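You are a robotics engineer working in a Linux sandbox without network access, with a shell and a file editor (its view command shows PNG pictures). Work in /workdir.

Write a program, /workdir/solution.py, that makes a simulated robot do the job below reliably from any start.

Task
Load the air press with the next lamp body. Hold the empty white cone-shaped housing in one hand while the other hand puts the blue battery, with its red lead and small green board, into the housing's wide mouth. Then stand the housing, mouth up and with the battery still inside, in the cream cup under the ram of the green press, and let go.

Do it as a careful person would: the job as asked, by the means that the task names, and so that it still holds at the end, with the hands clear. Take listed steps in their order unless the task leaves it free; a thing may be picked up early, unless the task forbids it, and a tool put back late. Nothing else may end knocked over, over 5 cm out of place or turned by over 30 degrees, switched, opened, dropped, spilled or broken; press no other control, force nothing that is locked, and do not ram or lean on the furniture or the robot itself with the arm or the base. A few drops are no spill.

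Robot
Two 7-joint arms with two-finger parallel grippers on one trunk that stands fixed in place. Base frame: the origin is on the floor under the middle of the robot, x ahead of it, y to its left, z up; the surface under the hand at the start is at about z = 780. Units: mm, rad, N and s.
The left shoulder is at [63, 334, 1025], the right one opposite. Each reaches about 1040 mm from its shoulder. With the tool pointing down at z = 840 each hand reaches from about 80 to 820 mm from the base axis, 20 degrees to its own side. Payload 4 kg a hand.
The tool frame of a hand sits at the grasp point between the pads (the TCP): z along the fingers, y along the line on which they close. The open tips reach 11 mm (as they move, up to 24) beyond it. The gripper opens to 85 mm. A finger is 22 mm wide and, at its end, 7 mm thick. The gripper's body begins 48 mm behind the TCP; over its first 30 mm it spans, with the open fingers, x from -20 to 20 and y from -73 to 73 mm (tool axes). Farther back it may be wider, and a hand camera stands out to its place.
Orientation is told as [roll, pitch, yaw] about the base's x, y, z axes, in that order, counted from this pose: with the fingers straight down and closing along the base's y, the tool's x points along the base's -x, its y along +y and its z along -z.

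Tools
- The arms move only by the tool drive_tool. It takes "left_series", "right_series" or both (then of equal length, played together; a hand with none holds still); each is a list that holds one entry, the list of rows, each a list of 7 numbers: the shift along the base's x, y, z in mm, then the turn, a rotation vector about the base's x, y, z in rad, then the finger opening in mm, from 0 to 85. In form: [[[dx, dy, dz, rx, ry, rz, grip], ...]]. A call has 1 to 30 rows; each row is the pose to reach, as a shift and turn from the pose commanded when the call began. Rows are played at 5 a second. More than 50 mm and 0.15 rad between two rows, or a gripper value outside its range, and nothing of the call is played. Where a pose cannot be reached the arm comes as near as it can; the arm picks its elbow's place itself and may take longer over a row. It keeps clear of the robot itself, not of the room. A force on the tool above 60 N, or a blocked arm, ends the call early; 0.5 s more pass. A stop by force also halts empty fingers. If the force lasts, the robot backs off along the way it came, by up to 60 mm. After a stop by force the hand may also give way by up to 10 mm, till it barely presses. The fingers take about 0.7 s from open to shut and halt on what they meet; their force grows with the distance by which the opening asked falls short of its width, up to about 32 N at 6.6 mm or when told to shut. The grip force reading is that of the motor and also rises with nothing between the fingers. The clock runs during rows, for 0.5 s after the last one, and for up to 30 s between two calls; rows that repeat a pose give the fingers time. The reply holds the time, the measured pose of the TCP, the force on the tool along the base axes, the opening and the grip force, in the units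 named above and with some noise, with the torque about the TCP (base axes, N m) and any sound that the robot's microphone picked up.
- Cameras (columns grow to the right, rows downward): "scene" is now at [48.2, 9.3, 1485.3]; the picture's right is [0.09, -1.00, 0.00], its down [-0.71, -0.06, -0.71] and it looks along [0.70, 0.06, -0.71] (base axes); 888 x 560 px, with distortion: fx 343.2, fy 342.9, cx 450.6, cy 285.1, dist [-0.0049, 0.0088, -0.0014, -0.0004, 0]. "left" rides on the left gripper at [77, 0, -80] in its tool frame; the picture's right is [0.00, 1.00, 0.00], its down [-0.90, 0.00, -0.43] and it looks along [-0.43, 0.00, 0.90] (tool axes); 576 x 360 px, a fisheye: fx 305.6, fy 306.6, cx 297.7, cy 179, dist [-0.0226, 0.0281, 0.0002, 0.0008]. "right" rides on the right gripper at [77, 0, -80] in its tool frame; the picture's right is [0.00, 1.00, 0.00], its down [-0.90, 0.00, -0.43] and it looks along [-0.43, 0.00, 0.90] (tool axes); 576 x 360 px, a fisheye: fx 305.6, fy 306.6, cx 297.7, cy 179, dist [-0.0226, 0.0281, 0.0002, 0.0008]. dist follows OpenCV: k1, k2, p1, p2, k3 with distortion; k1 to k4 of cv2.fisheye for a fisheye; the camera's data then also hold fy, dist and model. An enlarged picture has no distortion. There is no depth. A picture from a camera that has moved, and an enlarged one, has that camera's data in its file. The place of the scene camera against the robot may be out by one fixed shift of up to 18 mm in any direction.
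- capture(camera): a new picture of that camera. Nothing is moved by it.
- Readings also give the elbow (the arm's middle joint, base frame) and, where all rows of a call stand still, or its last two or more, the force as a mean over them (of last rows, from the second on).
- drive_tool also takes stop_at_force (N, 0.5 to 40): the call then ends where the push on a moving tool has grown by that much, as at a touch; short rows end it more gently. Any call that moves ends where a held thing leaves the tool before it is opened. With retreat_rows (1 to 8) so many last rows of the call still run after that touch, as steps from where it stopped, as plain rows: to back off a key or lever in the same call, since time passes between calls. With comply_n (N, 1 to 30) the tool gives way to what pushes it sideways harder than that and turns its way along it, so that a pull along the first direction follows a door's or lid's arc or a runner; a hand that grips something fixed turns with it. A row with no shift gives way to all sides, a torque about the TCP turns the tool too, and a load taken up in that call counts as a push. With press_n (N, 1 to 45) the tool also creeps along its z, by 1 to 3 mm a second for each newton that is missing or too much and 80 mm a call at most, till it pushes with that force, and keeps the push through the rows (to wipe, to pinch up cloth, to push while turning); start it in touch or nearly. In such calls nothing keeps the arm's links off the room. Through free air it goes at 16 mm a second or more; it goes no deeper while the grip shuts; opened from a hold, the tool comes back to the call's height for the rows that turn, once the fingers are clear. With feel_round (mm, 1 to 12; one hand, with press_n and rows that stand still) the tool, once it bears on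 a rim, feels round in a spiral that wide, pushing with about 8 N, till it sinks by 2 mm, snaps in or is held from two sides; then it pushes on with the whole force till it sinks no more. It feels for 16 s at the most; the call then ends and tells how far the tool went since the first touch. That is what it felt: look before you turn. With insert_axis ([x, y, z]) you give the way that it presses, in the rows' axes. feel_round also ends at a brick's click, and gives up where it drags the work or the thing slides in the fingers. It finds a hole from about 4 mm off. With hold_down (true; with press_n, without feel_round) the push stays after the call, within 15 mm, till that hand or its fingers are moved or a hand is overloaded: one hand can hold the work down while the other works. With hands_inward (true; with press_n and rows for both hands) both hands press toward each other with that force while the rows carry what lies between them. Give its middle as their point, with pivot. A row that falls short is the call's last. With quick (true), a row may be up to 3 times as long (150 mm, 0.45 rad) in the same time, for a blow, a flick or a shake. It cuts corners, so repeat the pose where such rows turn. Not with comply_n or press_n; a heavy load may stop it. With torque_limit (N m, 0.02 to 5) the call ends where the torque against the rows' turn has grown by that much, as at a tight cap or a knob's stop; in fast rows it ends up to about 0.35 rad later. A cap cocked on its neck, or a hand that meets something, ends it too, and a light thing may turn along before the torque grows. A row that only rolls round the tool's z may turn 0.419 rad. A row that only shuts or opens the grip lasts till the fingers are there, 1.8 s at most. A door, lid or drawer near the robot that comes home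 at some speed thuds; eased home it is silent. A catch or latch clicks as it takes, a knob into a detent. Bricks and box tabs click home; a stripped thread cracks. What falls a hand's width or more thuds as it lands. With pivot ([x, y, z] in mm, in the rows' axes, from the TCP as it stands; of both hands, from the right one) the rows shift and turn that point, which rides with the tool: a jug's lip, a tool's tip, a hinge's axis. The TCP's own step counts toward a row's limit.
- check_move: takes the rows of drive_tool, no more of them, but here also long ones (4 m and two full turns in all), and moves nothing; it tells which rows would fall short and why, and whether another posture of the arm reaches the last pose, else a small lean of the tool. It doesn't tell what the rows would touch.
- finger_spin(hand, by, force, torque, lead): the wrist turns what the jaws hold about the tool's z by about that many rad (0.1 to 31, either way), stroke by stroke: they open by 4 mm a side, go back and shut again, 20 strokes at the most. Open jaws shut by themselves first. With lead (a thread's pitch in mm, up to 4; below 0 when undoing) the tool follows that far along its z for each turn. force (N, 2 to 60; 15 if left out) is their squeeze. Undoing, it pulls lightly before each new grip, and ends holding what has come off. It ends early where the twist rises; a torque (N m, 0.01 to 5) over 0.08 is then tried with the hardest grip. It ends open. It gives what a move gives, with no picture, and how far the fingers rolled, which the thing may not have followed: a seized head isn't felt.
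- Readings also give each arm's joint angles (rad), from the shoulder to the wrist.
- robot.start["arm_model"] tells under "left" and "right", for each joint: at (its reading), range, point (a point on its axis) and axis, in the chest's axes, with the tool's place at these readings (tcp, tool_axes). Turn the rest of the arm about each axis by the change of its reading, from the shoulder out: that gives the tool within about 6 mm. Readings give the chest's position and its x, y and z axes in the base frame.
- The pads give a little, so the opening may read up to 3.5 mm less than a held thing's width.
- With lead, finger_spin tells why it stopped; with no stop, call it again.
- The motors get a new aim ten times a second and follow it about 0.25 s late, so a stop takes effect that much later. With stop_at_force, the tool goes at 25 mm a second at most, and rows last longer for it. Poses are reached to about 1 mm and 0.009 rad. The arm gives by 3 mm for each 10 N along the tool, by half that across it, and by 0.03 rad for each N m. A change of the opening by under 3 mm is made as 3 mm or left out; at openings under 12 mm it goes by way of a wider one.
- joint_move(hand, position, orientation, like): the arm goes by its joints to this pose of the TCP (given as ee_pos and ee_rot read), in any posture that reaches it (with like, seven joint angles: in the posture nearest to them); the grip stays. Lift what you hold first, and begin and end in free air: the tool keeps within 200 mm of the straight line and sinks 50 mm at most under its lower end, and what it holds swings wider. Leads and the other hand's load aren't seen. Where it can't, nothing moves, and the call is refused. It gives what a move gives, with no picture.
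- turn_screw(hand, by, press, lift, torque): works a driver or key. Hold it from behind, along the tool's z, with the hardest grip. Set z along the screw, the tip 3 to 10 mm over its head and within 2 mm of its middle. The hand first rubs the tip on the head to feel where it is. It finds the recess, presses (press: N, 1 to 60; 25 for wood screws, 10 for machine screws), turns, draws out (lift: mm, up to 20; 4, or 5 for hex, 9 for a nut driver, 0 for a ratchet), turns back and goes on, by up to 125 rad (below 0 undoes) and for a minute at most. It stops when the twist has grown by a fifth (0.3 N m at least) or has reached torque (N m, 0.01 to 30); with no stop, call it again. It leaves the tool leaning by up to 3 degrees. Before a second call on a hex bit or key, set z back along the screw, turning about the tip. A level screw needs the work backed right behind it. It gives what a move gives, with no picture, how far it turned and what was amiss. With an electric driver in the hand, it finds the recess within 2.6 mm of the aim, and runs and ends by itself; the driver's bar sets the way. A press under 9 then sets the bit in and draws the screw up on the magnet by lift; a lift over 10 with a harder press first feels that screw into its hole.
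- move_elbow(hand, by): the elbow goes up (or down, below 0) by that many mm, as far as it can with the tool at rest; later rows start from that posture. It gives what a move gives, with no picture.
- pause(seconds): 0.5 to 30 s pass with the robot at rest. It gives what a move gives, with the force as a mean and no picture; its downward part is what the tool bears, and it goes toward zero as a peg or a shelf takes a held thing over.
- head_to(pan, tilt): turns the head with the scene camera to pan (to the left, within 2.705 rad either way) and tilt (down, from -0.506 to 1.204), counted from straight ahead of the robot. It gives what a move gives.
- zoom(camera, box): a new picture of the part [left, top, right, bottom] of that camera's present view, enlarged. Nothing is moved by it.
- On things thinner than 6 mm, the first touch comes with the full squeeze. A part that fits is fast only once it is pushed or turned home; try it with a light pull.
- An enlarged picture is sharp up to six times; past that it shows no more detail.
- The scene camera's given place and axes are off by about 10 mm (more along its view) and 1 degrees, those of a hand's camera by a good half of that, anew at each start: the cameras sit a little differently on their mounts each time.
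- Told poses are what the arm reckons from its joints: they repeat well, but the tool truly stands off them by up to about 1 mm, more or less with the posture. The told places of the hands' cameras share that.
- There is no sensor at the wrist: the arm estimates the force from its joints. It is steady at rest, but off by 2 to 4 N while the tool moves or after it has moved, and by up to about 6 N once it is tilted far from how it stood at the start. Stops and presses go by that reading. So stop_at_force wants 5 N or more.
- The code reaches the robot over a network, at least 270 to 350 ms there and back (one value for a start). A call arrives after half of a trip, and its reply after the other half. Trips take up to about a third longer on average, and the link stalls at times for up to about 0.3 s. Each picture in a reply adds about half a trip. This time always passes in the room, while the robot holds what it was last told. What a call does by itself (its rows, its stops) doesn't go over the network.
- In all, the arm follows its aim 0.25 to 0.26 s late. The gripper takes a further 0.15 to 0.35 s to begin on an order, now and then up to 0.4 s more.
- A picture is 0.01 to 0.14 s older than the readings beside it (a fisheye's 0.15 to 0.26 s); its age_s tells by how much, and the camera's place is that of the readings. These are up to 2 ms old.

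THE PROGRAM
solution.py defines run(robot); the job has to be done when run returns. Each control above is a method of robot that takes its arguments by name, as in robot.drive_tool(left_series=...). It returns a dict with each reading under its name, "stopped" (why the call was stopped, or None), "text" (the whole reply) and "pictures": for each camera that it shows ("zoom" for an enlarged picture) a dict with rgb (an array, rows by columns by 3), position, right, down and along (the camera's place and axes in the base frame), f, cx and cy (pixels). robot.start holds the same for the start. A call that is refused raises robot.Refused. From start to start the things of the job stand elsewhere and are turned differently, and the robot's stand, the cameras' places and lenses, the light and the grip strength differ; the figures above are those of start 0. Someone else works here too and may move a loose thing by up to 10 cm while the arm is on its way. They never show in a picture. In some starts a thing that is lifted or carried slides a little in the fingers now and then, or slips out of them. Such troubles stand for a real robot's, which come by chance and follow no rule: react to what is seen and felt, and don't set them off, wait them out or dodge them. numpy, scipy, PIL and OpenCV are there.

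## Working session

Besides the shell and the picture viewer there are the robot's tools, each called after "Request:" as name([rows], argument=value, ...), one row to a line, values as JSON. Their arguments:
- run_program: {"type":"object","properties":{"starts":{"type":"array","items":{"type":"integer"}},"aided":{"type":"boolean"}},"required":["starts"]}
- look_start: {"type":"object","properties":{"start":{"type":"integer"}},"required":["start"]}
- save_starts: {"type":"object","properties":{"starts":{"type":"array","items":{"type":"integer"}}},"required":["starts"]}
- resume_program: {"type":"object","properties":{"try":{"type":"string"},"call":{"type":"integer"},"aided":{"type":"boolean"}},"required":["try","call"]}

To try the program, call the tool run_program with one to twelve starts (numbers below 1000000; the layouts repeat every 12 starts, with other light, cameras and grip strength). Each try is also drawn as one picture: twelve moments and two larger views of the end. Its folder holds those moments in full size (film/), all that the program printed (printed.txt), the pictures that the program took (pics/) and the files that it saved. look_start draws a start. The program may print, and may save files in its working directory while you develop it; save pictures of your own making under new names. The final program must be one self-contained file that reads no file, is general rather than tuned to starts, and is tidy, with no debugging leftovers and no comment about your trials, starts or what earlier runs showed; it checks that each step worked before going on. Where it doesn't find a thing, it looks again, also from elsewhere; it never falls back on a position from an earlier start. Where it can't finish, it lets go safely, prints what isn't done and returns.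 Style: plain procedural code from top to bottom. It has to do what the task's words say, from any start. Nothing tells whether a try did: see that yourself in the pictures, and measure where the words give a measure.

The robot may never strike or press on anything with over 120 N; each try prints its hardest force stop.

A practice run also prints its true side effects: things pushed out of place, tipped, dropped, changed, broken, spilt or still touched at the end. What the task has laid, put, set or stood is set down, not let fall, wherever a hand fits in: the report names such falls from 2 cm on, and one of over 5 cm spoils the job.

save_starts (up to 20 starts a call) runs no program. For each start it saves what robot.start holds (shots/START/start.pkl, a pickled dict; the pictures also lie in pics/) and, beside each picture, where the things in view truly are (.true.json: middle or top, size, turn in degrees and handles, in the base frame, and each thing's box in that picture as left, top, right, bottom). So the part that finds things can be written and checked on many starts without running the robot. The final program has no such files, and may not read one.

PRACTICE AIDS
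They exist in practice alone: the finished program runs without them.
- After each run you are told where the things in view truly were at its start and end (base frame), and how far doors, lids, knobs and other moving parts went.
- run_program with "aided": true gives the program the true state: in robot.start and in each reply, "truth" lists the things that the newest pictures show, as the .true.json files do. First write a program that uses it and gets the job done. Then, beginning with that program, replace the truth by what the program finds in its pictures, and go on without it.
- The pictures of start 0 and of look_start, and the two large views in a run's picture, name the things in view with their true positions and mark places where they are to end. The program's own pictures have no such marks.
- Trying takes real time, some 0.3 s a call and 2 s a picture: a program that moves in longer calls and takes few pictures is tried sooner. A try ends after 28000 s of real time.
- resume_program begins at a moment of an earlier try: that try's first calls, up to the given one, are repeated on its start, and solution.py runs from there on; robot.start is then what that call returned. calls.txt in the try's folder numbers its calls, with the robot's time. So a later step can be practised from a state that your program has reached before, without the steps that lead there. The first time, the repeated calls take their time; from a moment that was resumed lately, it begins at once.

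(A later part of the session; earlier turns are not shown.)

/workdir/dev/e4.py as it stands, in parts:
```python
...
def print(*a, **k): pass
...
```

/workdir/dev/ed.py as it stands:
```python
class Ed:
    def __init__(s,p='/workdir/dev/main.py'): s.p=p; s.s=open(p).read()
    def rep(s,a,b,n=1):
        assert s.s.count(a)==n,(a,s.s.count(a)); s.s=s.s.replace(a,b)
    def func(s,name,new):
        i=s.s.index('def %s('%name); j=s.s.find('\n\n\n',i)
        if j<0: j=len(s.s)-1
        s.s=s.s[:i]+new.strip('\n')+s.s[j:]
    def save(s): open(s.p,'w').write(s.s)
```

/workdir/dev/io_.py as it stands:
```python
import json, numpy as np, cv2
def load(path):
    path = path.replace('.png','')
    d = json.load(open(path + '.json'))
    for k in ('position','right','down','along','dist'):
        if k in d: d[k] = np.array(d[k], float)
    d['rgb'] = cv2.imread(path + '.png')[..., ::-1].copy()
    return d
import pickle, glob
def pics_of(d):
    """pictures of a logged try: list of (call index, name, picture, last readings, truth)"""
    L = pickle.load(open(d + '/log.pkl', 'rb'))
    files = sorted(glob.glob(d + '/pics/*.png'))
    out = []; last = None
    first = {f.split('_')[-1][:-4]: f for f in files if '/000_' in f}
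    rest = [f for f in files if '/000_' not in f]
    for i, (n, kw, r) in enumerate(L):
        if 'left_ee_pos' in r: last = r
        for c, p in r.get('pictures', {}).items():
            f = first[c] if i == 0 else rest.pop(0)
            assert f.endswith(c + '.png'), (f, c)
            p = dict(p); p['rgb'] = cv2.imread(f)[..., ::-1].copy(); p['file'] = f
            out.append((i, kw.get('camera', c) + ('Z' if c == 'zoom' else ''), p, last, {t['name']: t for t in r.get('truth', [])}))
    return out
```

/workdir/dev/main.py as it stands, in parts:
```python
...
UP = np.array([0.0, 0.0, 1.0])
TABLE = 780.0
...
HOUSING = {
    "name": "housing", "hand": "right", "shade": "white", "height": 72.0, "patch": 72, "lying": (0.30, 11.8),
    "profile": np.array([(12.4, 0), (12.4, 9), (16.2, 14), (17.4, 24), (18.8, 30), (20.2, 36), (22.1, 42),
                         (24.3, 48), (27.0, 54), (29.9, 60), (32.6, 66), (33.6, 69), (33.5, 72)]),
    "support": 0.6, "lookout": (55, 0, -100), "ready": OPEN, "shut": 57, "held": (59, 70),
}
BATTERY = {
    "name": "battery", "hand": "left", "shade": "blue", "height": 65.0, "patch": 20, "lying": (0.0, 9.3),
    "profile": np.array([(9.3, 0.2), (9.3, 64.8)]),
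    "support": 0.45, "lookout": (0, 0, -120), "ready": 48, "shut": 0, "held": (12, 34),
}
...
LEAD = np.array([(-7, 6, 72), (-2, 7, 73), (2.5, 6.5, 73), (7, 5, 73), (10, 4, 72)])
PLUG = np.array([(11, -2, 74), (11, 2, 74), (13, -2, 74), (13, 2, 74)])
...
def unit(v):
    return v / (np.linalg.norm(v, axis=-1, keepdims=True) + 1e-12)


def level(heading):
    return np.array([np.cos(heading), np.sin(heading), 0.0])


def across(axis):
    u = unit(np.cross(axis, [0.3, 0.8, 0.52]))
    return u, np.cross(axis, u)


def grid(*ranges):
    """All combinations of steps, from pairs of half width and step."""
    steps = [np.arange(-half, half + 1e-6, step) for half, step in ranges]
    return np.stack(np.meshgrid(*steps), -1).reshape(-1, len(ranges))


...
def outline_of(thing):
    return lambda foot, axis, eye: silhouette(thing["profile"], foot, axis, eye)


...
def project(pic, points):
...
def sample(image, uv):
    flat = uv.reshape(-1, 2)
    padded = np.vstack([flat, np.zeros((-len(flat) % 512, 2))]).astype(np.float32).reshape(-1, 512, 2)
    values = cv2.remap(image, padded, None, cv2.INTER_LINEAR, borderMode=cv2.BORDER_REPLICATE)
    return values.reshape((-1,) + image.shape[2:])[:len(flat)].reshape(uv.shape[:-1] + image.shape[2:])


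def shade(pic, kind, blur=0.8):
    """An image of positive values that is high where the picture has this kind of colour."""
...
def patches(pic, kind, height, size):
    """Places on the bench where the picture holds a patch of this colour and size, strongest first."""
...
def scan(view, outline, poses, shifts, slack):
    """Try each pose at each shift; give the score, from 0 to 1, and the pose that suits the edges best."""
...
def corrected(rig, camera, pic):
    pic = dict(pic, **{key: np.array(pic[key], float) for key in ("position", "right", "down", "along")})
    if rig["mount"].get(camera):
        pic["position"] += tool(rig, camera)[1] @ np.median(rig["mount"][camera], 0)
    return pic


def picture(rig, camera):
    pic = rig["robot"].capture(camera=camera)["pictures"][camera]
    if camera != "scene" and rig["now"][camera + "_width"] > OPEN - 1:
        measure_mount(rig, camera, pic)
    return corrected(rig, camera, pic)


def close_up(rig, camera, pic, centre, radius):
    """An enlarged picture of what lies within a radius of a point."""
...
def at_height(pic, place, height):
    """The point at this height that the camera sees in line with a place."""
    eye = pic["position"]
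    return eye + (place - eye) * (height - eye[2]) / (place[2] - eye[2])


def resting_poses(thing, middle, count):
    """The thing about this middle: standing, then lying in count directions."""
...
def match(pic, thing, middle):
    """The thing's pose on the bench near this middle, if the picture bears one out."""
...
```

Request:
run_program(starts=[42,43,44], aided=true)

```text
start 42: the program ran to its end; ended at 265 s after 131 calls; force stops 0; side effects: none; picture: runs/011_start42/film.png
truly, at the start (base frame, mm): fitted housing middle [480.0, -50.0, 816.0], turned -90.0 degrees; battery middle [650.0, 150.0, 812.0], turned -90.0 degrees; press nest top [726.0, -296.0, 871.0], turned -78.0 degrees; press ram middle [726.0, -296.0, 1079.0], slid to 0.0 (shut 0.0, open 105.0); driver board middle [650.0, 138.0, 834.0], turned to 0.0 degrees (shut 0.0, open 170.0); green press button middle [646.0, -191.0, 857.0], slid to -0.0 (shut 0.0, open 5.0); thin nylon block middle [655.0, -278.0, 840.0], turned -78.0 degrees
truly, at the end (base frame, mm): fitted housing middle [479.0, -50.0, 816.0], turned -76.0 degrees; battery middle [585.0, 194.0, 789.0], turned 7.0 degrees; press nest top [726.0, -296.0, 871.0], turned -78.0 degrees; driver board middle [597.0, 211.0, 789.0], turned to 3.1 degrees (shut 0.0, open 170.0); battery lead middle [574.0, 229.0, 788.0], turned to 24.1 degrees (shut 0.0, open 110.0); battery lead middle [594.0, 229.0, 787.0], turned to -22.6 degrees (shut 0.0, open 110.0); battery lead middle [585.0, 231.0, 785.0], turned to 1.7 degrees (shut 0.0, open 110.0); battery lead middle [576.0, 233.0, 785.0], turned to -4.9 degrees (shut 0.0, open 110.0); thin nylon block middle [655.0, -278.0, 840.0], turned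 -78.0 degrees; green press button middle [646.0, -191.0, 857.0], slid to -0.0 (shut 0.0, open 5.0); press ram middle [726.0, -296.0, 1079.0], slid to 0.0 (shut 0.0, open 105.0); air hose middle [783.0, -266.0, 913.0]; thick nylon block middle [783.0, -266.0, 848.0], turned -78.0 degrees
truly, parts that move: press ram slides from 0 (shut) to 105 (open) mm: 0 at the start, 0 to 0 on the way, 0 at the end; driver board turns from 0 (shut) to 170 (open) degrees: 0 at the start, 0 to 3.1 on the way, 3.1 at the end; green press button slides from 0 (shut) to 5 (open) mm: -0 at the start, -0 to -0 on the way, -0 at the end; battery lead turns from 0 (shut) to 110 (open) degrees: 0.2 at the start, 0.2 to 0.2 on the way, 0.2 at the end; battery lead turns from 0 (shut) to 110 (open) degrees: 0.3 at the start, 0.3 to 0.3 on the way, 0.3 at the end; battery lead turns from 0 (shut) to 110 (open) degrees: -0 at the start, -0 to -0 on the way, -0 at the end; battery lead turns from 0 (shut) to 110 (open) degrees: 0 at the start, 0 to 0 on the way, 0 at the end; battery lead turns from 0 (shut) to 110 (open) degrees: 0.3 at the start, 0.3 to 0.3 on the way, 0.3 at the end
Not done: the loaded housing does not stand in the press, as the battery could not be picked up.

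start 43: the program ran to its end; ended at 266 s after 132 calls; force stops 0; side effects: none; picture: runs/011_start43/film.png
truly, at the start (base frame, mm): fitted housing middle [530.0, -150.0, 816.0], turned -90.0 degrees; battery middle [700.0, 50.0, 812.0], turned -90.0 degrees; press nest top [776.0, -396.0, 871.0], turned -78.0 degrees; green press button middle [696.0, -291.0, 857.0], slid to -0.0 (shut 0.0, open 5.0); press ram middle [776.0, -396.0, 1079.0], slid to 0.0 (shut 0.0, open 105.0); thin nylon block middle [705.0, -378.0, 840.0], turned -78.0 degrees; air hose middle [833.0, -366.0, 913.0]; thick nylon block middle [833.0, -366.0, 848.0], turned -78.0 degrees
truly, at the end (base frame, mm): fitted housing middle [529.0, -152.0, 816.0], turned -64.0 degrees; battery middle [523.0, 115.0, 789.0], turned 128.0 degrees; press nest top [776.0, -396.0, 871.0], turned -78.0 degrees; driver board middle [504.0, 121.0, 789.0], turned to -8.9 degrees (shut 0.0, open 170.0); battery lead middle [490.0, 110.0, 786.0], turned to -29.3 degrees (shut 0.0, open 110.0); battery lead middle [497.0, 89.0, 786.0], turned to 40.3 degrees (shut 0.0, open 110.0); battery lead middle [491.0, 100.0, 784.0], turned to -15.8 degrees (shut 0.0, open 110.0); green press button middle [696.0, -291.0, 857.0], slid to -0.0 (shut 0.0, open 5.0); thin nylon block middle [705.0, -378.0, 840.0], turned -78.0 degrees; press ram middle [776.0, -396.0, 1079.0], slid to 0.0 (shut 0.0, open 105.0); air hose middle [833.0, -366.0, 913.0]; thick nylon block middle [833.0, -366.0, 848.0], turned -78.0 degrees
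truly, parts that move: green press button slides from 0 (shut) to 5 (open) mm: -0 at the start, -0 to -0 on the way, -0 at the end; press ram slides from 0 (shut) to 105 (open) mm: 0 at the start, 0 to 0 on the way, 0 at the end; driver board turns from 0 (shut) to 170 (open) degrees: 0 at the start, -8.9 to 1.7 on the way, -8.9 at the end; battery lead turns from 0 (shut) to 110 (open) degrees: 0.3 at the start, 0.3 to 0.3 on the way, 0.3 at the end; battery lead turns from 0 (shut) to 110 (open) degrees: 0.3 at the start, 0.3 to 0.3 on the way, 0.3 at the end; battery lead turns from 0 (shut) to 110 (open) degrees: 0.2 at the start, 0.2 to 0.2 on the way, 0.2 at the end; battery lead turns from 0 (shut) to 110 (open) degrees: -0 at the start, -0 to -0 on the way, -0 at the end; battery lead turns from 0 (shut) to 110 (open) degrees: 0 at the start, 0 to 0 on the way, 0 at the end
Not done: the loaded housing does not stand in the press, as the battery could not be picked up.

start 44: the program ran to its end; ended at 255 s after 129 calls; force stops 0; side effects: none; picture: runs/011_start44/film.png
truly, at the start (base frame, mm): fitted housing middle [580.0, 0.0, 816.0], turned -90.0 degrees; battery middle [750.0, 200.0, 812.0], turned -90.0 degrees; press nest top [826.0, -246.0, 871.0], turned -78.0 degrees; driver board middle [750.0, 188.0, 834.0], turned to 0.0 degrees (shut 0.0, open 170.0)
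truly, at the end (base frame, mm): fitted housing middle [579.0, -1.0, 816.0], turned -61.0 degrees; battery middle [701.0, 235.0, 789.0], turned 164.0 degrees; press nest top [826.0, -246.0, 871.0], turned -78.0 degrees; driver board middle [694.0, 255.0, 788.0], turned to 5.5 degrees (shut 0.0, open 170.0); battery lead middle [718.0, 267.0, 793.0], turned to 9.3 degrees (shut 0.0, open 110.0); battery lead middle [716.0, 271.0, 796.0], turned to -9.7 degrees (shut 0.0, open 110.0); battery lead middle [707.0, 273.0, 795.0], turned to 1.5 degrees (shut 0.0, open 110.0); battery lead middle [699.0, 272.0, 790.0], turned to -9.6 degrees (shut 0.0, open 110.0); green press button middle [746.0, -141.0, 857.0], slid to -0.0 (shut 0.0, open 5.0); thin nylon block middle [755.0, -228.0, 840.0], turned -78.0 degrees; press ram middle [826.0, -246.0, 1079.0], slid to 0.0 (shut 0.0, open 105.0); air hose middle [883.0, -216.0, 913.0]; thick nylon block middle [883.0, -216.0, 848.0], turned -78.0 degrees
truly, parts that move: driver board turns from 0 (shut) to 170 (open) degrees: 0 at the start, -0.4 to 5.5 on the way, 5.5 at the end; green press button slides from 0 (shut) to 5 (open) mm: -0 at the start, -0 to -0 on the way, -0 at the end; press ram slides from 0 (shut) to 105 (open) mm: 0 at the start, 0 to 0 on the way, 0 at the end; battery lead turns from 0 (shut) to 110 (open) degrees: 0.2 at the start, 0.2 to 0.2 on the way, 0.2 at the end; battery lead turns from 0 (shut) to 110 (open) degrees: 0.3 at the start, 0.3 to 0.3 on the way, 0.3 at the end; battery lead turns from 0 (shut) to 110 (open) degrees: -0 at the start, -0 to -0 on the way, -0 at the end; battery lead turns from 0 (shut) to 110 (open) degrees: 0 at the start, 0 to 0 on the way, 0 at the end; battery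 lead turns from 0 (shut) to 110 (open) degrees: 0.3 at the start, 0.3 to 0.3 on the way, 0.3 at the end
Not done: the loaded housing does not stand in the press, as the battery could not be picked up.
```

```bash
cd /workdir && sed -n '/ROUND 1/,$p' runs/011_start42/log.txt | cut -c1-200 | sed 's/ F\[[^]]*\]//; s/| f.* b/| b/' | head -32; for s in 43 44; do echo == $s; sed -n '/ROUND 1/,$p' runs/011_start$s/log.txt | cut -c1-200 | sed 's/ F\[[^]]*\]//; s/| f.* b/| b/' | head -18; done
```

```text
ROUND 1
      fit#56 ([570.6 167.1 799.1], [0.000 -0.000 1.000], 0.23)
      fit#56 ([581.8 161.7 801.7], [-0.052 0.995 -0.084], 1.00)
sight#56 (scene, battery) -> ([588.1 229.7 789.3], [0.053 -0.999 -0.000], [-0.391 -0.021 -0.920])
  #57 101s drive left [569.5, 100.3, 979.9] w85.1 g0.0 q0.7 1.0 -0.0 0.6 0.5 1.9 -2.2   | b[585.0, 194.0, 789.0] t90
  #58 103s drive left [581.9, 96.3, 900.6] w85.1 g0.0 q0.7 1.1 -0.0 0.7 0.5 1.8 -2.3   | b[585.0, 194.0, 789.0] t90
      fit#59 ([581.6 99.1 886.8], [-0.000 0.000 1.000], 0.69)
      fit#60 ([590.3 176.0 756.5], [-0.000 0.000 1.000], 0.36)
      fit#60 ([591.7 159.9 799.5], [-0.106 0.987 -0.122], 1.00)
sight#60 (left, battery, [588.1 229.7 789.3]) -> ([585.2 227.1 789.3], [0.107 -0.994 -0.000], [-0.567 -0.061 -0.822])
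  #61 106s drive left [596.0, 126.9, 849.9] w85.1 g0.0 q0.6 1.2 -0.0 0.7 0.5 1.7 -2.4   | b[585.0, 194.0, 789.0] t90
      fit#62 ([596.0 130.0 835.9], [-0.000 0.000 1.000], 0.65)
      fit#63 ([589.0 175.4 766.7], [-0.000 0.000 1.000], 0.47)
      fit#63 ([590.7 161.6 797.5], [-0.115 0.986 -0.119], 1.00)
sight#63 (left, battery, [585.2 227.1 789.3]) -> ([590.6 162.9 789.3], [-0.116 0.993 0.000], [0.504 0.059 0.862])
  #64 109s drive left [596.2, 126.7, 849.4] w85.1 g0.1 q0.6 1.1 -0.0 0.8 0.5 1.7 -2.4   | b[585.0, 194.0, 789.0] t90
  #65 110s drive left [577.4, 97.5, 900.0] w85.1 g0.1 q0.7 1.1 -0.0 0.7 0.5 1.8 -2.3   | b[585.0, 194.0, 789.0] t90
approach#65 (battery, ([588.1 229.7 789.3], [0.053 -0.999 -0.000], [-0.391 -0.021 -0.920])) -> (False, ([590.6 162.9 789.3], [-0.116 0.993 0.000], [0.504 0.059 0.862]))
  #66 112s drive left [558.7, 105.4, 980.2] w85.1 g0.1 q0.7 1.0 -0.0 0.7 0.5 1.9 -2.3   | b[585.0, 194.0, 789.0] t90
  #67 125s joint left [574.6, 303.6, 979.8] w85.1 g0.0 q-0.6 0.7 -0.4 1.4 -0.4 1.2 1.8   | b[585.0, 194.0, 789.0] t90
  #68 127s drive left [574.1, 302.5, 900.6] w85.1 g0.1 q-0.6 0.8 -0.5 1.5 -0.4 1.0 1.9   | b[585.0, 194.0, 789.0] t90
      fit#69 ([575.0 298.0 886.9], [0.000 -0.000 1.000], 0.73)
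      fit#70 ([584.0 188.4 762.6], [-0.000 -0.000 1.000], 0.55)
      fit#70 ([586.8 164.5 791.0], [-0.112 0.982 0.150], 0.99)
sight#70 (left, battery, [590.6 162.9 789.3]) -> ([586.9 163.5 789.3], [-0.114 0.994 0.000], [-0.021 -0.002 -1.000])
  #71 130s drive left [574.8, 263.4, 848.6] w85.1 g0.1 q-0.5 0.8 -0.5 1.6 -0.4 0.9 2.0   | b[585.0, 194.0, 789.0] t90
      fit#72 ([576.2 258.8 835.1], [0.000 -0.000 1.000], 0.73)
      fit#73 ([582.0 216.7 777.8], [0.000 -0.000 1.000], 0.59)
      fit#73 ([580.5 226.3 798.7], [0.115 -0.982 -0.147], 0.99)
sight#73 (left, battery, [586.9 163.5 789.3]) -> ([580.8 224.8 789.3], [0.117 -0.993 0.000], [-0.595 -0.070 0.801])
  #74 133s drive left [576.1, 263.6, 850.2] w85.1 g0.1 q-0.5 0.8 -0.5 1.6 -0.4 0.9 2.0   | b[585.0, 194.0, 789.0] t90
  #75 135s drive left [570.5, 303.9, 900.6] w85.1 g0.1 q-0.6 0.8 -0.4 1.5 -0.4 1.0 2.0   | b[585.0, 194.0, 789.0] t90
== 43
ROUND 1
      fit#56 ([619.9 113.4 759.7], [-0.000 0.000 1.000], 0.27)
      fit#56 ([637.4 122.3 803.2], [-0.440 -0.891 0.113], 1.00)
sight#56 (scene, battery) -> ([649.5 125.1 789.3], [-0.443 -0.897 0.000], [-0.141 0.070 -0.988])
  #57 94s drive left [583.4, 1.3, 979.6] w85.3 g0.1 q0.8 1.0 -0.1 0.7 0.7 1.8 -2.0   | b[659.0, 97.0, 789.0] t90
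  #58 96s drive left [586.5, -0.9, 900.8] w85.3 g0.0 q0.8 1.1 -0.1 0.8 0.7 1.6 -2.1   | b[659.0, 97.0, 789.0] t90
      fit#59 ([582.5 2.9 896.4], [0.000 0.000 1.000], 0.90)
      fit#60 ([657.6 87.2 756.0], [-0.000 0.000 1.000], 0.33)
      fit#60 ([645.8 63.4 805.8], [0.389 0.911 -0.136], 1.00)
sight#60 (left, battery, [649.5 125.1 789.3]) -> ([675.3 127.9 789.3], [-0.393 -0.920 -0.000], [-0.773 0.330 -0.543])
  #61 99s drive left [636.1, 34.6, 849.5] w85.3 g0.1 q0.7 1.2 -0.1 0.7 0.7 1.5 -2.1   | b[659.0, 97.0, 789.0] t90
      fit#62 ([631.9 38.5 844.3], [-0.000 -0.000 1.000], 0.94)
      fit#63 ([653.6 79.1 764.8], [-0.000 0.000 1.000], 0.61)
      fit#63 ([648.1 65.5 800.6], [0.367 0.921 -0.129], 1.00)
sight#63 (left, battery, [675.3 127.9 789.3]) -> ([672.5 127.7 789.3], [-0.370 -0.929 -0.000], [-0.928 0.370 0.049])
  #64 104s drive left [647.5, 66.6, 805.6] w48.3 g0.0 q0.7 1.2 -0.1 0.8 0.7 1.5 -2.1   | b[659.0, 97.0, 789.0] t90
      fit#66 ([660.2 97.7 780.2], [-0.000 0.000 1.000], 0.54)
      fit#66 ([647.4 65.4 795.1], [0.369 0.929 -0.029], 0.91)
== 44
ROUND 1
      fit#56 ([614.0 218.3 802.2], [-0.000 0.000 1.000], 0.12)
      fit#56 ([680.6 229.1 787.0], [0.264 0.964 -0.009], 0.76)
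sight#56 (scene, battery) -> ([695.7 291.0 789.3], [-0.264 -0.964 -0.000], [-0.257 0.070 -0.964])
  #57 98s drive left [659.2, 154.5, 980.5] w85.2 g0.1 q0.6 1.0 -0.0 0.7 0.6 1.7 -1.9   | b[701.0, 235.0, 789.0] t90
  #58 99s drive left [658.0, 155.5, 900.3] w85.2 g0.1 q0.6 1.0 -0.0 0.9 0.6 1.5 -2.0   | b[701.0, 235.0, 789.0] t90
      fit#59 ([660.9 153.2 894.1], [0.000 0.000 1.000], 0.77)
      fit#60 ([687.2 204.9 824.3], [-0.000 0.000 1.000], 0.32)
      fit#60 ([690.4 203.3 793.3], [0.282 0.956 -0.081], 1.00)
sight#60 (left, battery, [695.7 291.0 789.3]) -> ([709.4 266.2 789.3], [-0.283 -0.959 -0.000], [-0.407 0.120 -0.906])
  #61 102s drive left [681.5, 169.5, 848.9] w85.2 g0.2 q0.5 1.1 -0.0 0.9 0.7 1.4 -2.0   | b[701.0, 235.0, 789.0] t90
      fit#62 ([684.1 167.3 842.9], [0.000 0.000 1.000], 0.75)
      fit#63 ([694.3 212.5 770.2], [0.000 0.000 1.000], 0.41)
      fit#63 ([691.3 203.3 793.6], [0.277 0.958 -0.081], 1.00)
sight#63 (left, battery, [709.4 266.2 789.3]) -> ([709.6 266.3 789.3], [-0.278 -0.961 -0.000], [-0.540 0.156 -0.827])
  #64 107s drive left [690.8, 202.9, 806.3] w48.4 g0.0 q0.5 1.1 -0.0 1.0 0.7 1.3 -2.1   | b[701.0, 235.0, 789.0] t90
      fit#66 ([693.0 210.5 780.0], [0.000 0.000 1.000], 0.00)
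      fit#66 ([691.8 203.1 790.5], [0.270 0.963 -0.005], 0.98)
```

```bash
cd /workdir && cat > dev/t11.py <<'E'
import sys,re; sys.path.insert(0,'dev')
import numpy as np, cv2
from io_ import pics_of
ims=[]
for run,calls in (('011_start42',(56,60,63,70,73)),('011_start43',(56,60,63,66)),('011_start44',(56,60,63,66))):
    P={i:p for i,c,p,l,t in pics_of('runs/'+run) if c.endswith('Z')}
    calls=list(calls)+[max(P)]*(5-len(calls))
    ims.append(np.hstack([cv2.resize(P[c]['rgb'],(260,260),interpolation=cv2.INTER_AREA) for c in calls]))
cv2.imwrite('dev/o.png',np.vstack(ims)[...,::-1])
E
python dev/t11.py; sed -n '/ROUND 1/,$p' runs/011_start44/log.txt | grep -v fit# | cut -c1-200 | sed 's/ F\[[^]]*\]//; s/| f.* b/| b/' | sed -n 9,16p
```

```text
sight#66 (left, battery, [709.6 266.3 789.3]) -> ([691.8 203.0 789.3], [0.270 0.963 0.000], [-0.866 0.243 -0.437])
  #67 110s drive left [681.2, 168.5, 848.7] w48.4 g0.0 q0.5 1.1 -0.0 0.9 0.7 1.4 -2.0   | b[701.0, 235.0, 789.0] t90
  #68 111s drive left [670.6, 130.9, 900.7] w48.4 g0.1 q0.6 1.1 -0.0 0.7 0.6 1.6 -2.0   | b[701.0, 235.0, 789.0] t90
approach#68 (battery, ([695.7 291.0 789.3], [-0.264 -0.964 -0.000], [-0.257 0.070 -0.964])) -> (False, ([691.8 203.0 789.3], [0.270 0.963 0.000], [-0.866 0.243 -0.437]))
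  #69 113s drive left [670.7, 131.1, 901.0] w85.2 g0.1 q0.6 1.1 -0.0 0.7 0.6 1.6 -2.0   | b[701.0, 235.0, 789.0] t90
  #70 114s drive left [661.2, 134.3, 981.0] w85.2 g0.0 q0.6 1.0 -0.0 0.7 0.7 1.7 -1.9   | b[701.0, 235.0, 789.0] t90
  #71 126s joint left [668.3, 316.3, 979.7] w85.2 g0.1 q-0.3 1.0 -0.4 0.6 -0.1 1.7 1.9   | b[701.0, 235.0, 789.0] t90
  #72 128s drive left [688.3, 315.7, 913.6] w85.2 g0.0 q-0.3 1.1 -0.4 0.6 -0.1 1.6 1.9   | b[701.0, 235.0, 789.0] t90
```

View /workdir/dev/o.png

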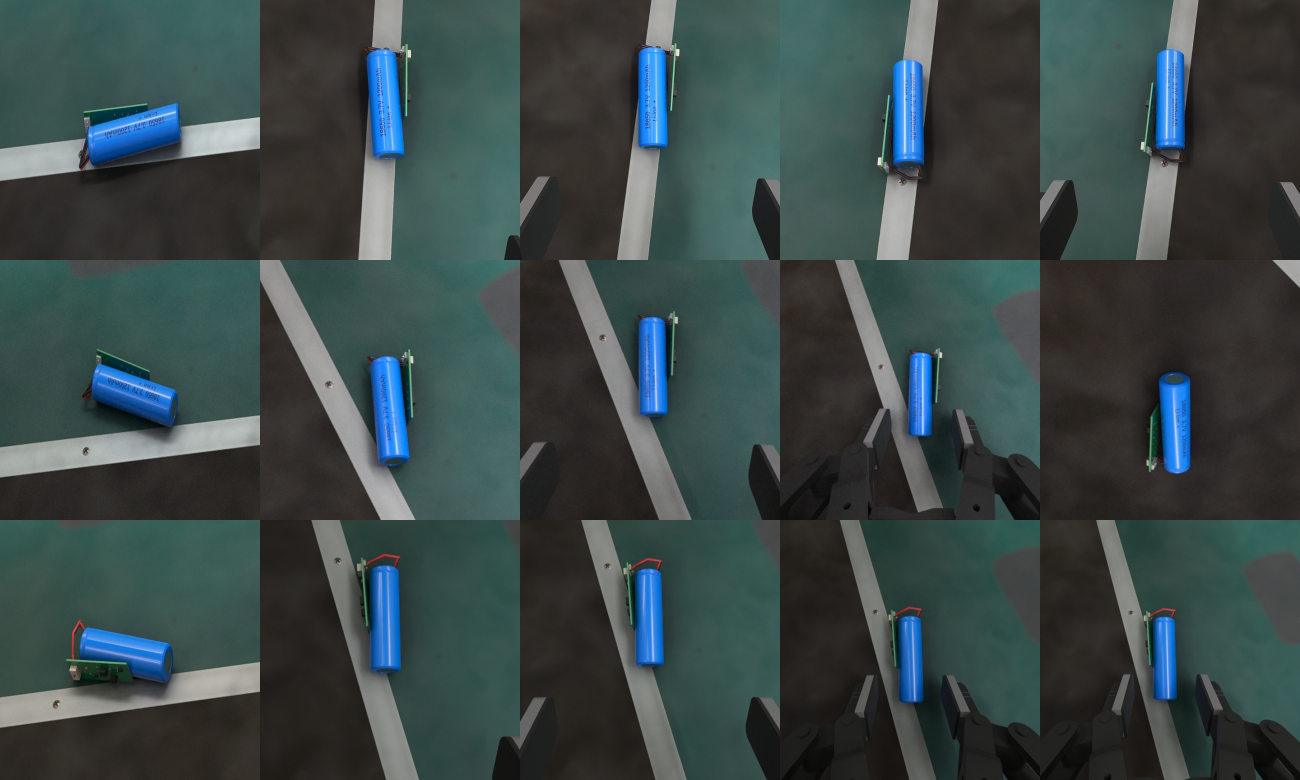

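```bash
cd /workdir && cat > dev/mkset.py <<'E'
import sys,re,glob,pickle; sys.path.insert(0,'dev')
import numpy as np, cv2, main as M
from io_ import pics_of
S=[]
for run in sorted(glob.glob('runs/009*')+glob.glob('runs/01*')):
    txt=open(run+'/log.txt').read()
    ms=re.findall(r'sight#(\d+) \((\w+), battery.*-> \(\[(.*?)\], \[(.*?)\]',txt)
    L=pickle.load(open(run+'/log.pkl','rb'))
    P={i:p for i,c,p,l,t in pics_of(run) if c.endswith('Z')}
    T={}; TT={}
    for i,(n,kw,r) in enumerate(L):
        T={**T,**{t['name']:t for t in r.get('truth',[])}}; TT[i]=T
    seen={}
    for c,cam,f,a in ms:
        c=int(c); t=TT[c]
        if 'driver board' in t: d=np.array(t['driver board']['centre'])-t['battery']['centre']; lying=t['battery']['centre'][2]<800
        else: d=np.array([0,-12,22.]); lying=False
        key=(cam,lying,tuple(t['battery']['centre']) if 'battery' in t else 0); seen[key]=seen.get(key,0)+1
        if seen[key]>(6 if lying else 3): continue
        pic=M.corrected({'mount':{}},'x',P[c]); f=np.array(f.split(),float); a=np.array(a.split(),float)
        pose=M.match(pic,M.BATTERY,f+32*a)
        if pose and (pose[1][2]<0.5)==lying: S.append((run[5:],c,cam,pic,pose,d,lying))
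        else: print('miss',run,c,cam,lying,pose)
pickle.dump(S,open('/tmp/set.pkl','wb')); print(len(S),sum(s[-1] for s in S), S[0][3]['rgb'].shape)
E
python dev/mkset.py
cat > dev/t12.py <<'E'
import sys,pickle; sys.path.insert(0,'dev')
import numpy as np, cv2, main as M
S=pickle.load(open('/tmp/set.pkl','rb'))
def maps(pic,foot):
    px=pic['f']/np.linalg.norm(foot-pic['position'])
    rgb=cv2.GaussianBlur(pic['rgb'].astype(np.float32),(0,0),0.3*px); r,g,b=rgb.transpose(2,0,1)
    out=[]
    for m in (np.clip(2*(r-g)/(r+25),0,1), np.clip(3*(g-np.maximum(r,b))/(g+25),0,1), np.log(rgb.min(2)+25)):
        k=int(8*px)|1
        out.append(cv2.GaussianBlur(cv2.morphologyEx(m,cv2.MORPH_TOPHAT,np.ones((k,k))) if len(out)==2 else m,(0,0),0.8*px))
    return out
ims=[]
for s in [x for x in S if x[-1]][0:18:3]+[x for x in S if not x[-1]][5:60:14]:
    m=maps(s[3],s[4][0]); ims.append(np.vstack([cv2.resize(s[3]['rgb'],(140,140),interpolation=cv2.INTER_AREA),cv2.resize(np.clip(np.dstack(m)*300,0,255).astype(np.uint8),(140,140),interpolation=cv2.INTER_AREA)]))
cv2.imwrite('dev/o.png',np.hstack(ims)[...,::-1])
E
python dev/t12.py
```

```text
miss runs/010_start35 38 scene False (array([670.80761943,  52.03575247, 789.3       ]), array([-0.98910814, -0.14719063,  0.        ]))
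107 25 (562, 888, 3)
```

View /workdir/dev/o.png

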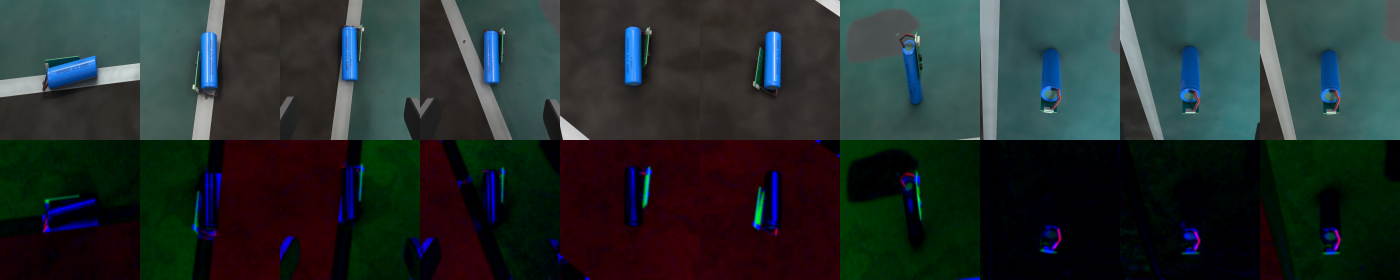

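```bash
cd /workdir && cat > dev/t13.py <<'E'
import sys,pickle; sys.path.insert(0,'dev')
import numpy as np, cv2, main as M
from main import *
S=pickle.load(open('/tmp/set.pkl','rb'))
def maps(pic,foot):
    px=pic['f']/np.linalg.norm(foot-pic['position'])
    rgb=cv2.GaussianBlur(pic['rgb'].astype(np.float32),(0,0),0.3*px); r,g,b=rgb.transpose(2,0,1)
    out=[]
    for m,w in ((np.clip(2*(r-g)/(r+25),0,1),8), (np.clip(3*(g-np.maximum(r,b))/(g+25),0,1),22), (np.log(rgb.min(2)+25),7)):
        k=int(w*px)|1
        out.append(cv2.GaussianBlur(cv2.morphologyEx(m,cv2.MORPH_TOPHAT,np.ones((k,k))),(0,0),0.7*px))
    return out
R=[]
for run,c,cam,pic,(foot,axis),d,lying in S:
    m=maps(pic,foot); rows=[]
    ends=[(foot,axis)]+[(foot+65*axis,-axis)]*int(lying)
    for f,a in ends:
        u,v=across(a)
        for ang in np.arange(0,2*np.pi,0.05):
            b=np.cos(ang)*u+np.sin(ang)*v; fr=np.array([b,np.cross(a,b),a])
            sc=[sample(m[0],project(pic,f+LEAD@fr)).mean(),sample(m[2],project(pic,f+PLUG@fr)).mean()]
            for rad in (12.5,13.5):
                B=np.array([(rad,s,h) for s in (-8,-4,0,4,8) for h in range(32,73,8)])
                sc.append(sample(m[1],project(pic,f+B@fr)).mean())
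            dd=unit(d-(d@a)*a)
            rows.append(sc+[a@d>0,np.arctan2(np.cross(dd,b)@a,dd@b)])
    R.append((run,c,cam,lying,np.array(rows)))
for w in ((1,1,0,0),(1,.5,2,0),(1,.5,0,2),(1,.3,3,0),(1,0,2,0),(1,.5,1,0),(1,1,2,0),(1,.5,4,0)):
    res={}
    for run,c,cam,lying,rows in R:
        s=rows[:,:4]@w; r=rows[s.argmax()]
        mg=s[rows[:,4]>0].max()-s[rows[:,4]==0].max() if lying else 0
        res.setdefault((lying,cam),[]).append((r[4],r[5],mg))
    print(w,' | '.join('%s %s ok%d/%d ang %.2f max %.2f mg %.2f'%('LY' if k[0] else 'ST',k[1],sum(x[0] for x in v),len(v),np.median([x[1] for x in v]),max(abs(x[1]) for x in v),min(x[2] for x in v)) for k,v in sorted(res.items())))
E
python dev/t13.py
```

```text
(1, 1, 0, 0) ST left ok60/60 ang -0.03 max 3.02 mg 0.00 | ST scene ok22/22 ang -0.03 max 0.37 mg 0.00 | LY left ok15/21 ang -0.48 max 2.95 mg -0.51 | LY scene ok4/4 ang -0.21 max 1.15 mg 0.09
(1, 0.5, 2, 0) ST left ok60/60 ang -0.03 max 2.72 mg 0.00 | ST scene ok22/22 ang -0.03 max 0.37 mg 0.00 | LY left ok18/21 ang -0.05 max 0.39 mg -0.19 | LY scene ok4/4 ang -0.67 max 0.97 mg 0.19
(1, 0.5, 0, 2) ST left ok60/60 ang -0.03 max 2.72 mg 0.00 | ST scene ok22/22 ang -0.13 max 0.37 mg 0.00 | LY left ok19/21 ang -0.04 max 0.24 mg -0.10 | LY scene ok4/4 ang -0.52 max 1.08 mg 0.16
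(1, 0.3, 3, 0) ST left ok60/60 ang -0.03 max 1.82 mg 0.00 | ST scene ok22/22 ang -0.03 max 0.17 mg 0.00 | LY left ok18/21 ang -0.05 max 0.39 mg -0.28 | LY scene ok4/4 ang -0.67 max 1.02 mg 0.27
(1, 0, 2, 0) ST left ok60/60 ang -0.03 max 2.22 mg 0.00 | ST scene ok22/22 ang -0.03 max 0.42 mg 0.00 | LY left ok18/21 ang -0.05 max 0.39 mg -0.19 | LY scene ok4/4 ang -0.57 max 0.70 mg 0.18
(1, 0.5, 1, 0) ST left ok60/60 ang -0.03 max 2.97 mg 0.00 | ST scene ok22/22 ang -0.03 max 0.32 mg 0.00 | LY left ok16/21 ang -0.10 max 3.00 mg -0.08 | LY scene ok4/4 ang -0.59 max 1.08 mg 0.11
(1, 1, 2, 0) ST left ok60/60 ang -0.03 max 3.02 mg 0.00 | ST scene ok22/22 ang -0.03 max 0.32 mg 0.00 | LY left ok16/21 ang -0.05 max 1.63 mg -0.17 | LY scene ok4/4 ang -0.75 max 1.20 mg 0.11
(1, 0.5, 4, 0) ST left ok60/60 ang -0.03 max 1.82 mg 0.00 | ST scene ok22/22 ang -0.03 max 0.13 mg 0.00 | LY left ok18/21 ang -0.05 max 0.39 mg -0.37 | LY scene ok4/4 ang -0.67 max 1.02 mg 0.28
```

```bash
cd /workdir && cat >> dev/t13.py <<'E'
print()
ims=[]
for (run,c,cam,lying,rows),s in zip(R,S):
    sc=rows[:,:4]@(1,.5,0,2); r=rows[sc.argmax()]
    if not r[4] or (not lying and abs(r[5])>0.4):
        print(run,c,cam,lying,r.round(2),np.round(s[4][0]),np.round(s[4][1],2),s[5]); m=maps(s[3],s[4][0])
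        ims.append(np.vstack([cv2.resize(s[3]['rgb'][:,163:725],(220,220),interpolation=cv2.INTER_AREA),cv2.resize(np.clip(np.dstack(m)*300,0,255).astype(np.uint8)[:,163:725],(220,220),interpolation=cv2.INTER_AREA)]))
cv2.imwrite('dev/o.png',np.hstack(ims[:6])[...,::-1])
E
python dev/t13.py | tail -n +9
```

```text
009_start25 44 left False [0.13 0.02 0.11 0.11 1.   1.82] [649. 148. 780.] [0. 0. 1.] [  0. -12.  22.]
010_start36 44 left False [0.47 0.38 0.02 0.02 1.   0.42] [695. 145. 780.] [0. 0. 1.] [  0. -12.  22.]
010_start38 44 left False [0.15 0.03 0.09 0.1  1.   2.22] [748. 104. 780.] [0. 0. 1.] [  0. -12.  22.]
010_start39 44 left False [0.14 0.02 0.08 0.09 1.   2.07] [652. 158. 780.] [0. 0. 1.] [  0. -12.  22.]
011_start42 30 left False [0.   0.4  0.02 0.02 1.   2.72] [652. 147. 780.] [0. 0. 1.] [  0. -12.  22.]
011_start42 33 left False [0.13 0.   0.06 0.07 1.   1.97] [651. 148. 780.] [0. 0. 1.] [  0. -12.  22.]
011_start43 94 left True [0.03 0.02 0.19 0.22 0.   0.05] [548. 129. 789.] [-0.79 -0.62  0.  ] [-19.   6.   0.]
011_start43 104 left True [0.04 0.02 0.18 0.22 0.   0.  ] [548. 130. 789.] [-0.79 -0.62  0.  ] [-19.   6.   0.]
```

View /workdir/dev/o.png

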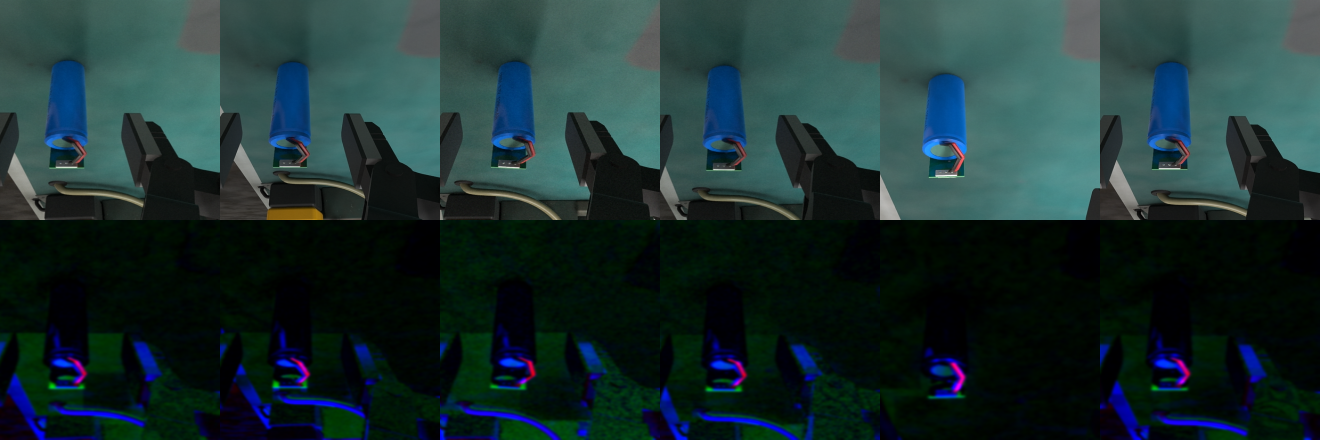

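```bash
cd /workdir && cat > dev/t14.py <<'E'
import sys,pickle; sys.path.insert(0,'dev')
import numpy as np, cv2, main as M
from main import *
S=pickle.load(open('/tmp/set.pkl','rb'))
for run,c,cam,pic,(foot,axis),d,lying in S:
    if not lying: continue
    middle=foot+32.5*axis; side=unit(np.cross(axis,pic['position']-middle))
    along,off=np.meshgrid(np.arange(-48,48.1,0.5),np.arange(-24,24.1,0.5))
    rgb=sample(shade(pic,'any',2),project(pic,middle+along[...,None]*axis+off[...,None]*side)); r,g,b=rgb.transpose(2,0,1)
    out=[]
    for m in (np.log(r/g),np.log(g/np.maximum(r,b))):
        m=np.maximum(m,np.median(m))
        t=cv2.morphologyEx(m,cv2.MORPH_TOPHAT,np.ones((31,31)))
        w=np.clip(t-0.08,0,0.3); out+=[(w*along).sum()*np.sign(axis@d)/100, w.sum()]
    print(run[-2:],c,cam[0],np.round(out),end=' | ')
E
python dev/t14.py
```

```text
42 56 s [15. 55.  4. 18.] | 42 60 l [14. 62.  3. 24.] | 42 63 l [16. 64.  5. 26.] | 42 70 l [ 8. 34.  3. 24.] | 42 73 l [ 8. 33.  2. 21.] | 42 80 l [14. 62.  4. 26.] | 42 83 l [12. 60.  3. 26.] | 43 56 s [ 14. 131.   7.  28.] | 43 60 l [ 12. 103.   7.  33.] | 43 63 l [ 19. 117.   6.  32.] | 43 66 l [ 22. 113.   6.  30.] | 43 89 s [ 23.  57.  13. 131.] | 43 94 l [  3.  10.  20. 232.] | 43 99 l [  6.  15.  37. 298.] | 43 104 l [  3.  10.  19. 217.] | 43 109 l [  6.  16.  38. 300.] | 43 114 l [  3.  11.  25. 218.] | 43 119 l [  6.  15.  38. 303.] | 44 56 s [ 87. 276.  49. 269.] | 44 60 l [ 67. 195.  10.  59.] | 44 63 l [ 64. 177.  12.  63.] | 44 66 l [ 63. 202.  12.  62.] | 44 74 l [ 61. 176.   9.  54.] | 44 79 l [ 66. 182.  12.  64.] | 44 82 l [ 67. 171.  14.  62.] | 
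```

```bash
cd /workdir && PYTHONPATH=dev python - <<'E'
from ed import Ed
e=Ed()
e.func('board_of','''
def board_side(pic, foot):
    """The way that a standing battery's board faces."""
    red, white = shade(pic, "red", 3), np.log(shade(pic, "white", 3))
    frames = [np.array([level(angle), level(angle + np.pi / 2), UP]) for angle in np.arange(0, 2 * np.pi, 0.05)]
    scores = [sample(red, project(pic, foot + LEAD @ frame)).mean()
              + sample(white, project(pic, foot + PLUG @ frame)).mean() for frame in frames]
    return frames[np.argmax(scores)][0]


def lead_end_up(pic, foot, axis, likely):
    """A lying battery's pose, with the axis toward the red lead and the green board; in doubt, the likely way."""
    middle = foot + axis * BATTERY["height"] / 2
    along, off = np.meshgrid(np.arange(-48, 48.1, 0.5), np.arange(-24, 24.1, 0.5))
    points = middle + along[..., None] * axis + off[..., None] * unit(np.cross(axis, pic["position"] - middle))
    r, g, b = sample(shade(pic, "any", 2), project(pic, points)).transpose(2, 0, 1)
    moment = 400 * (axis @ likely)
    for tint in (np.log(r / g), np.log(g / np.maximum(r, b))):
        marks = cv2.morphologyEx(np.maximum(tint, np.median(tint)), cv2.MORPH_TOPHAT, np.ones((31, 31)))
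        moment += np.sum(np.clip(marks - 0.08, 0, 0.3) * along)
    return (foot, axis) if moment > 0 else (2 * middle - foot, -axis)
''')
e.func('sight','''
def sight(rig, camera, thing, before=None):
    """Look for a thing on the bench with one camera, near an earlier sighting if there is one.

    Gives its foot, its axis and the side of a standing battery's board, or None.
    """
    pic = picture(rig, camera)
    view = (pic, shade(pic, thing["shade"]))
    spots = patches(pic, thing["shade"], TABLE + 0.6 * thing["height"], thing["patch"])
    if before:
        near = before[0] + before[1] * thing["height"] / 2
        spots = [near] + [spot for spot in spots if np.linalg.norm((spot - near)[:2]) < 170]
    shifts = grid((44, 4), (44, 4), (0, 1))
    guesses = [scan(view, outline_of(thing), resting_poses(thing, spot, 12), shifts, 3) for spot in spots[:14]]
    for score, foot, axis in sorted(guesses, key=lambda guess: -guess[0])[:3]:
        if score < 0.35:
            break
        middle = foot + axis * thing["height"] / 2
        zoomed = close_up(rig, camera, pic, middle, 65)
        pose = match(zoomed, thing, at_height(pic, middle, TABLE + thing["height"] / 2))
        if pose and thing is HOUSING:
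            return *pose, None
        if pose and pose[1][2] > 0.7:
            return *pose, board_side(zoomed, pose[0])
        if pose:
            return *lead_end_up(zoomed, *pose, before[1] if before else UP), None
    return None
''')
e.rep('sight(rig, hand, thing, seen[0])','sight(rig, hand, thing, seen)')
e.save()
E
cat dev/main.py dev/logw.py dev/T1.py > solution.py
```

```text
(no output)
```

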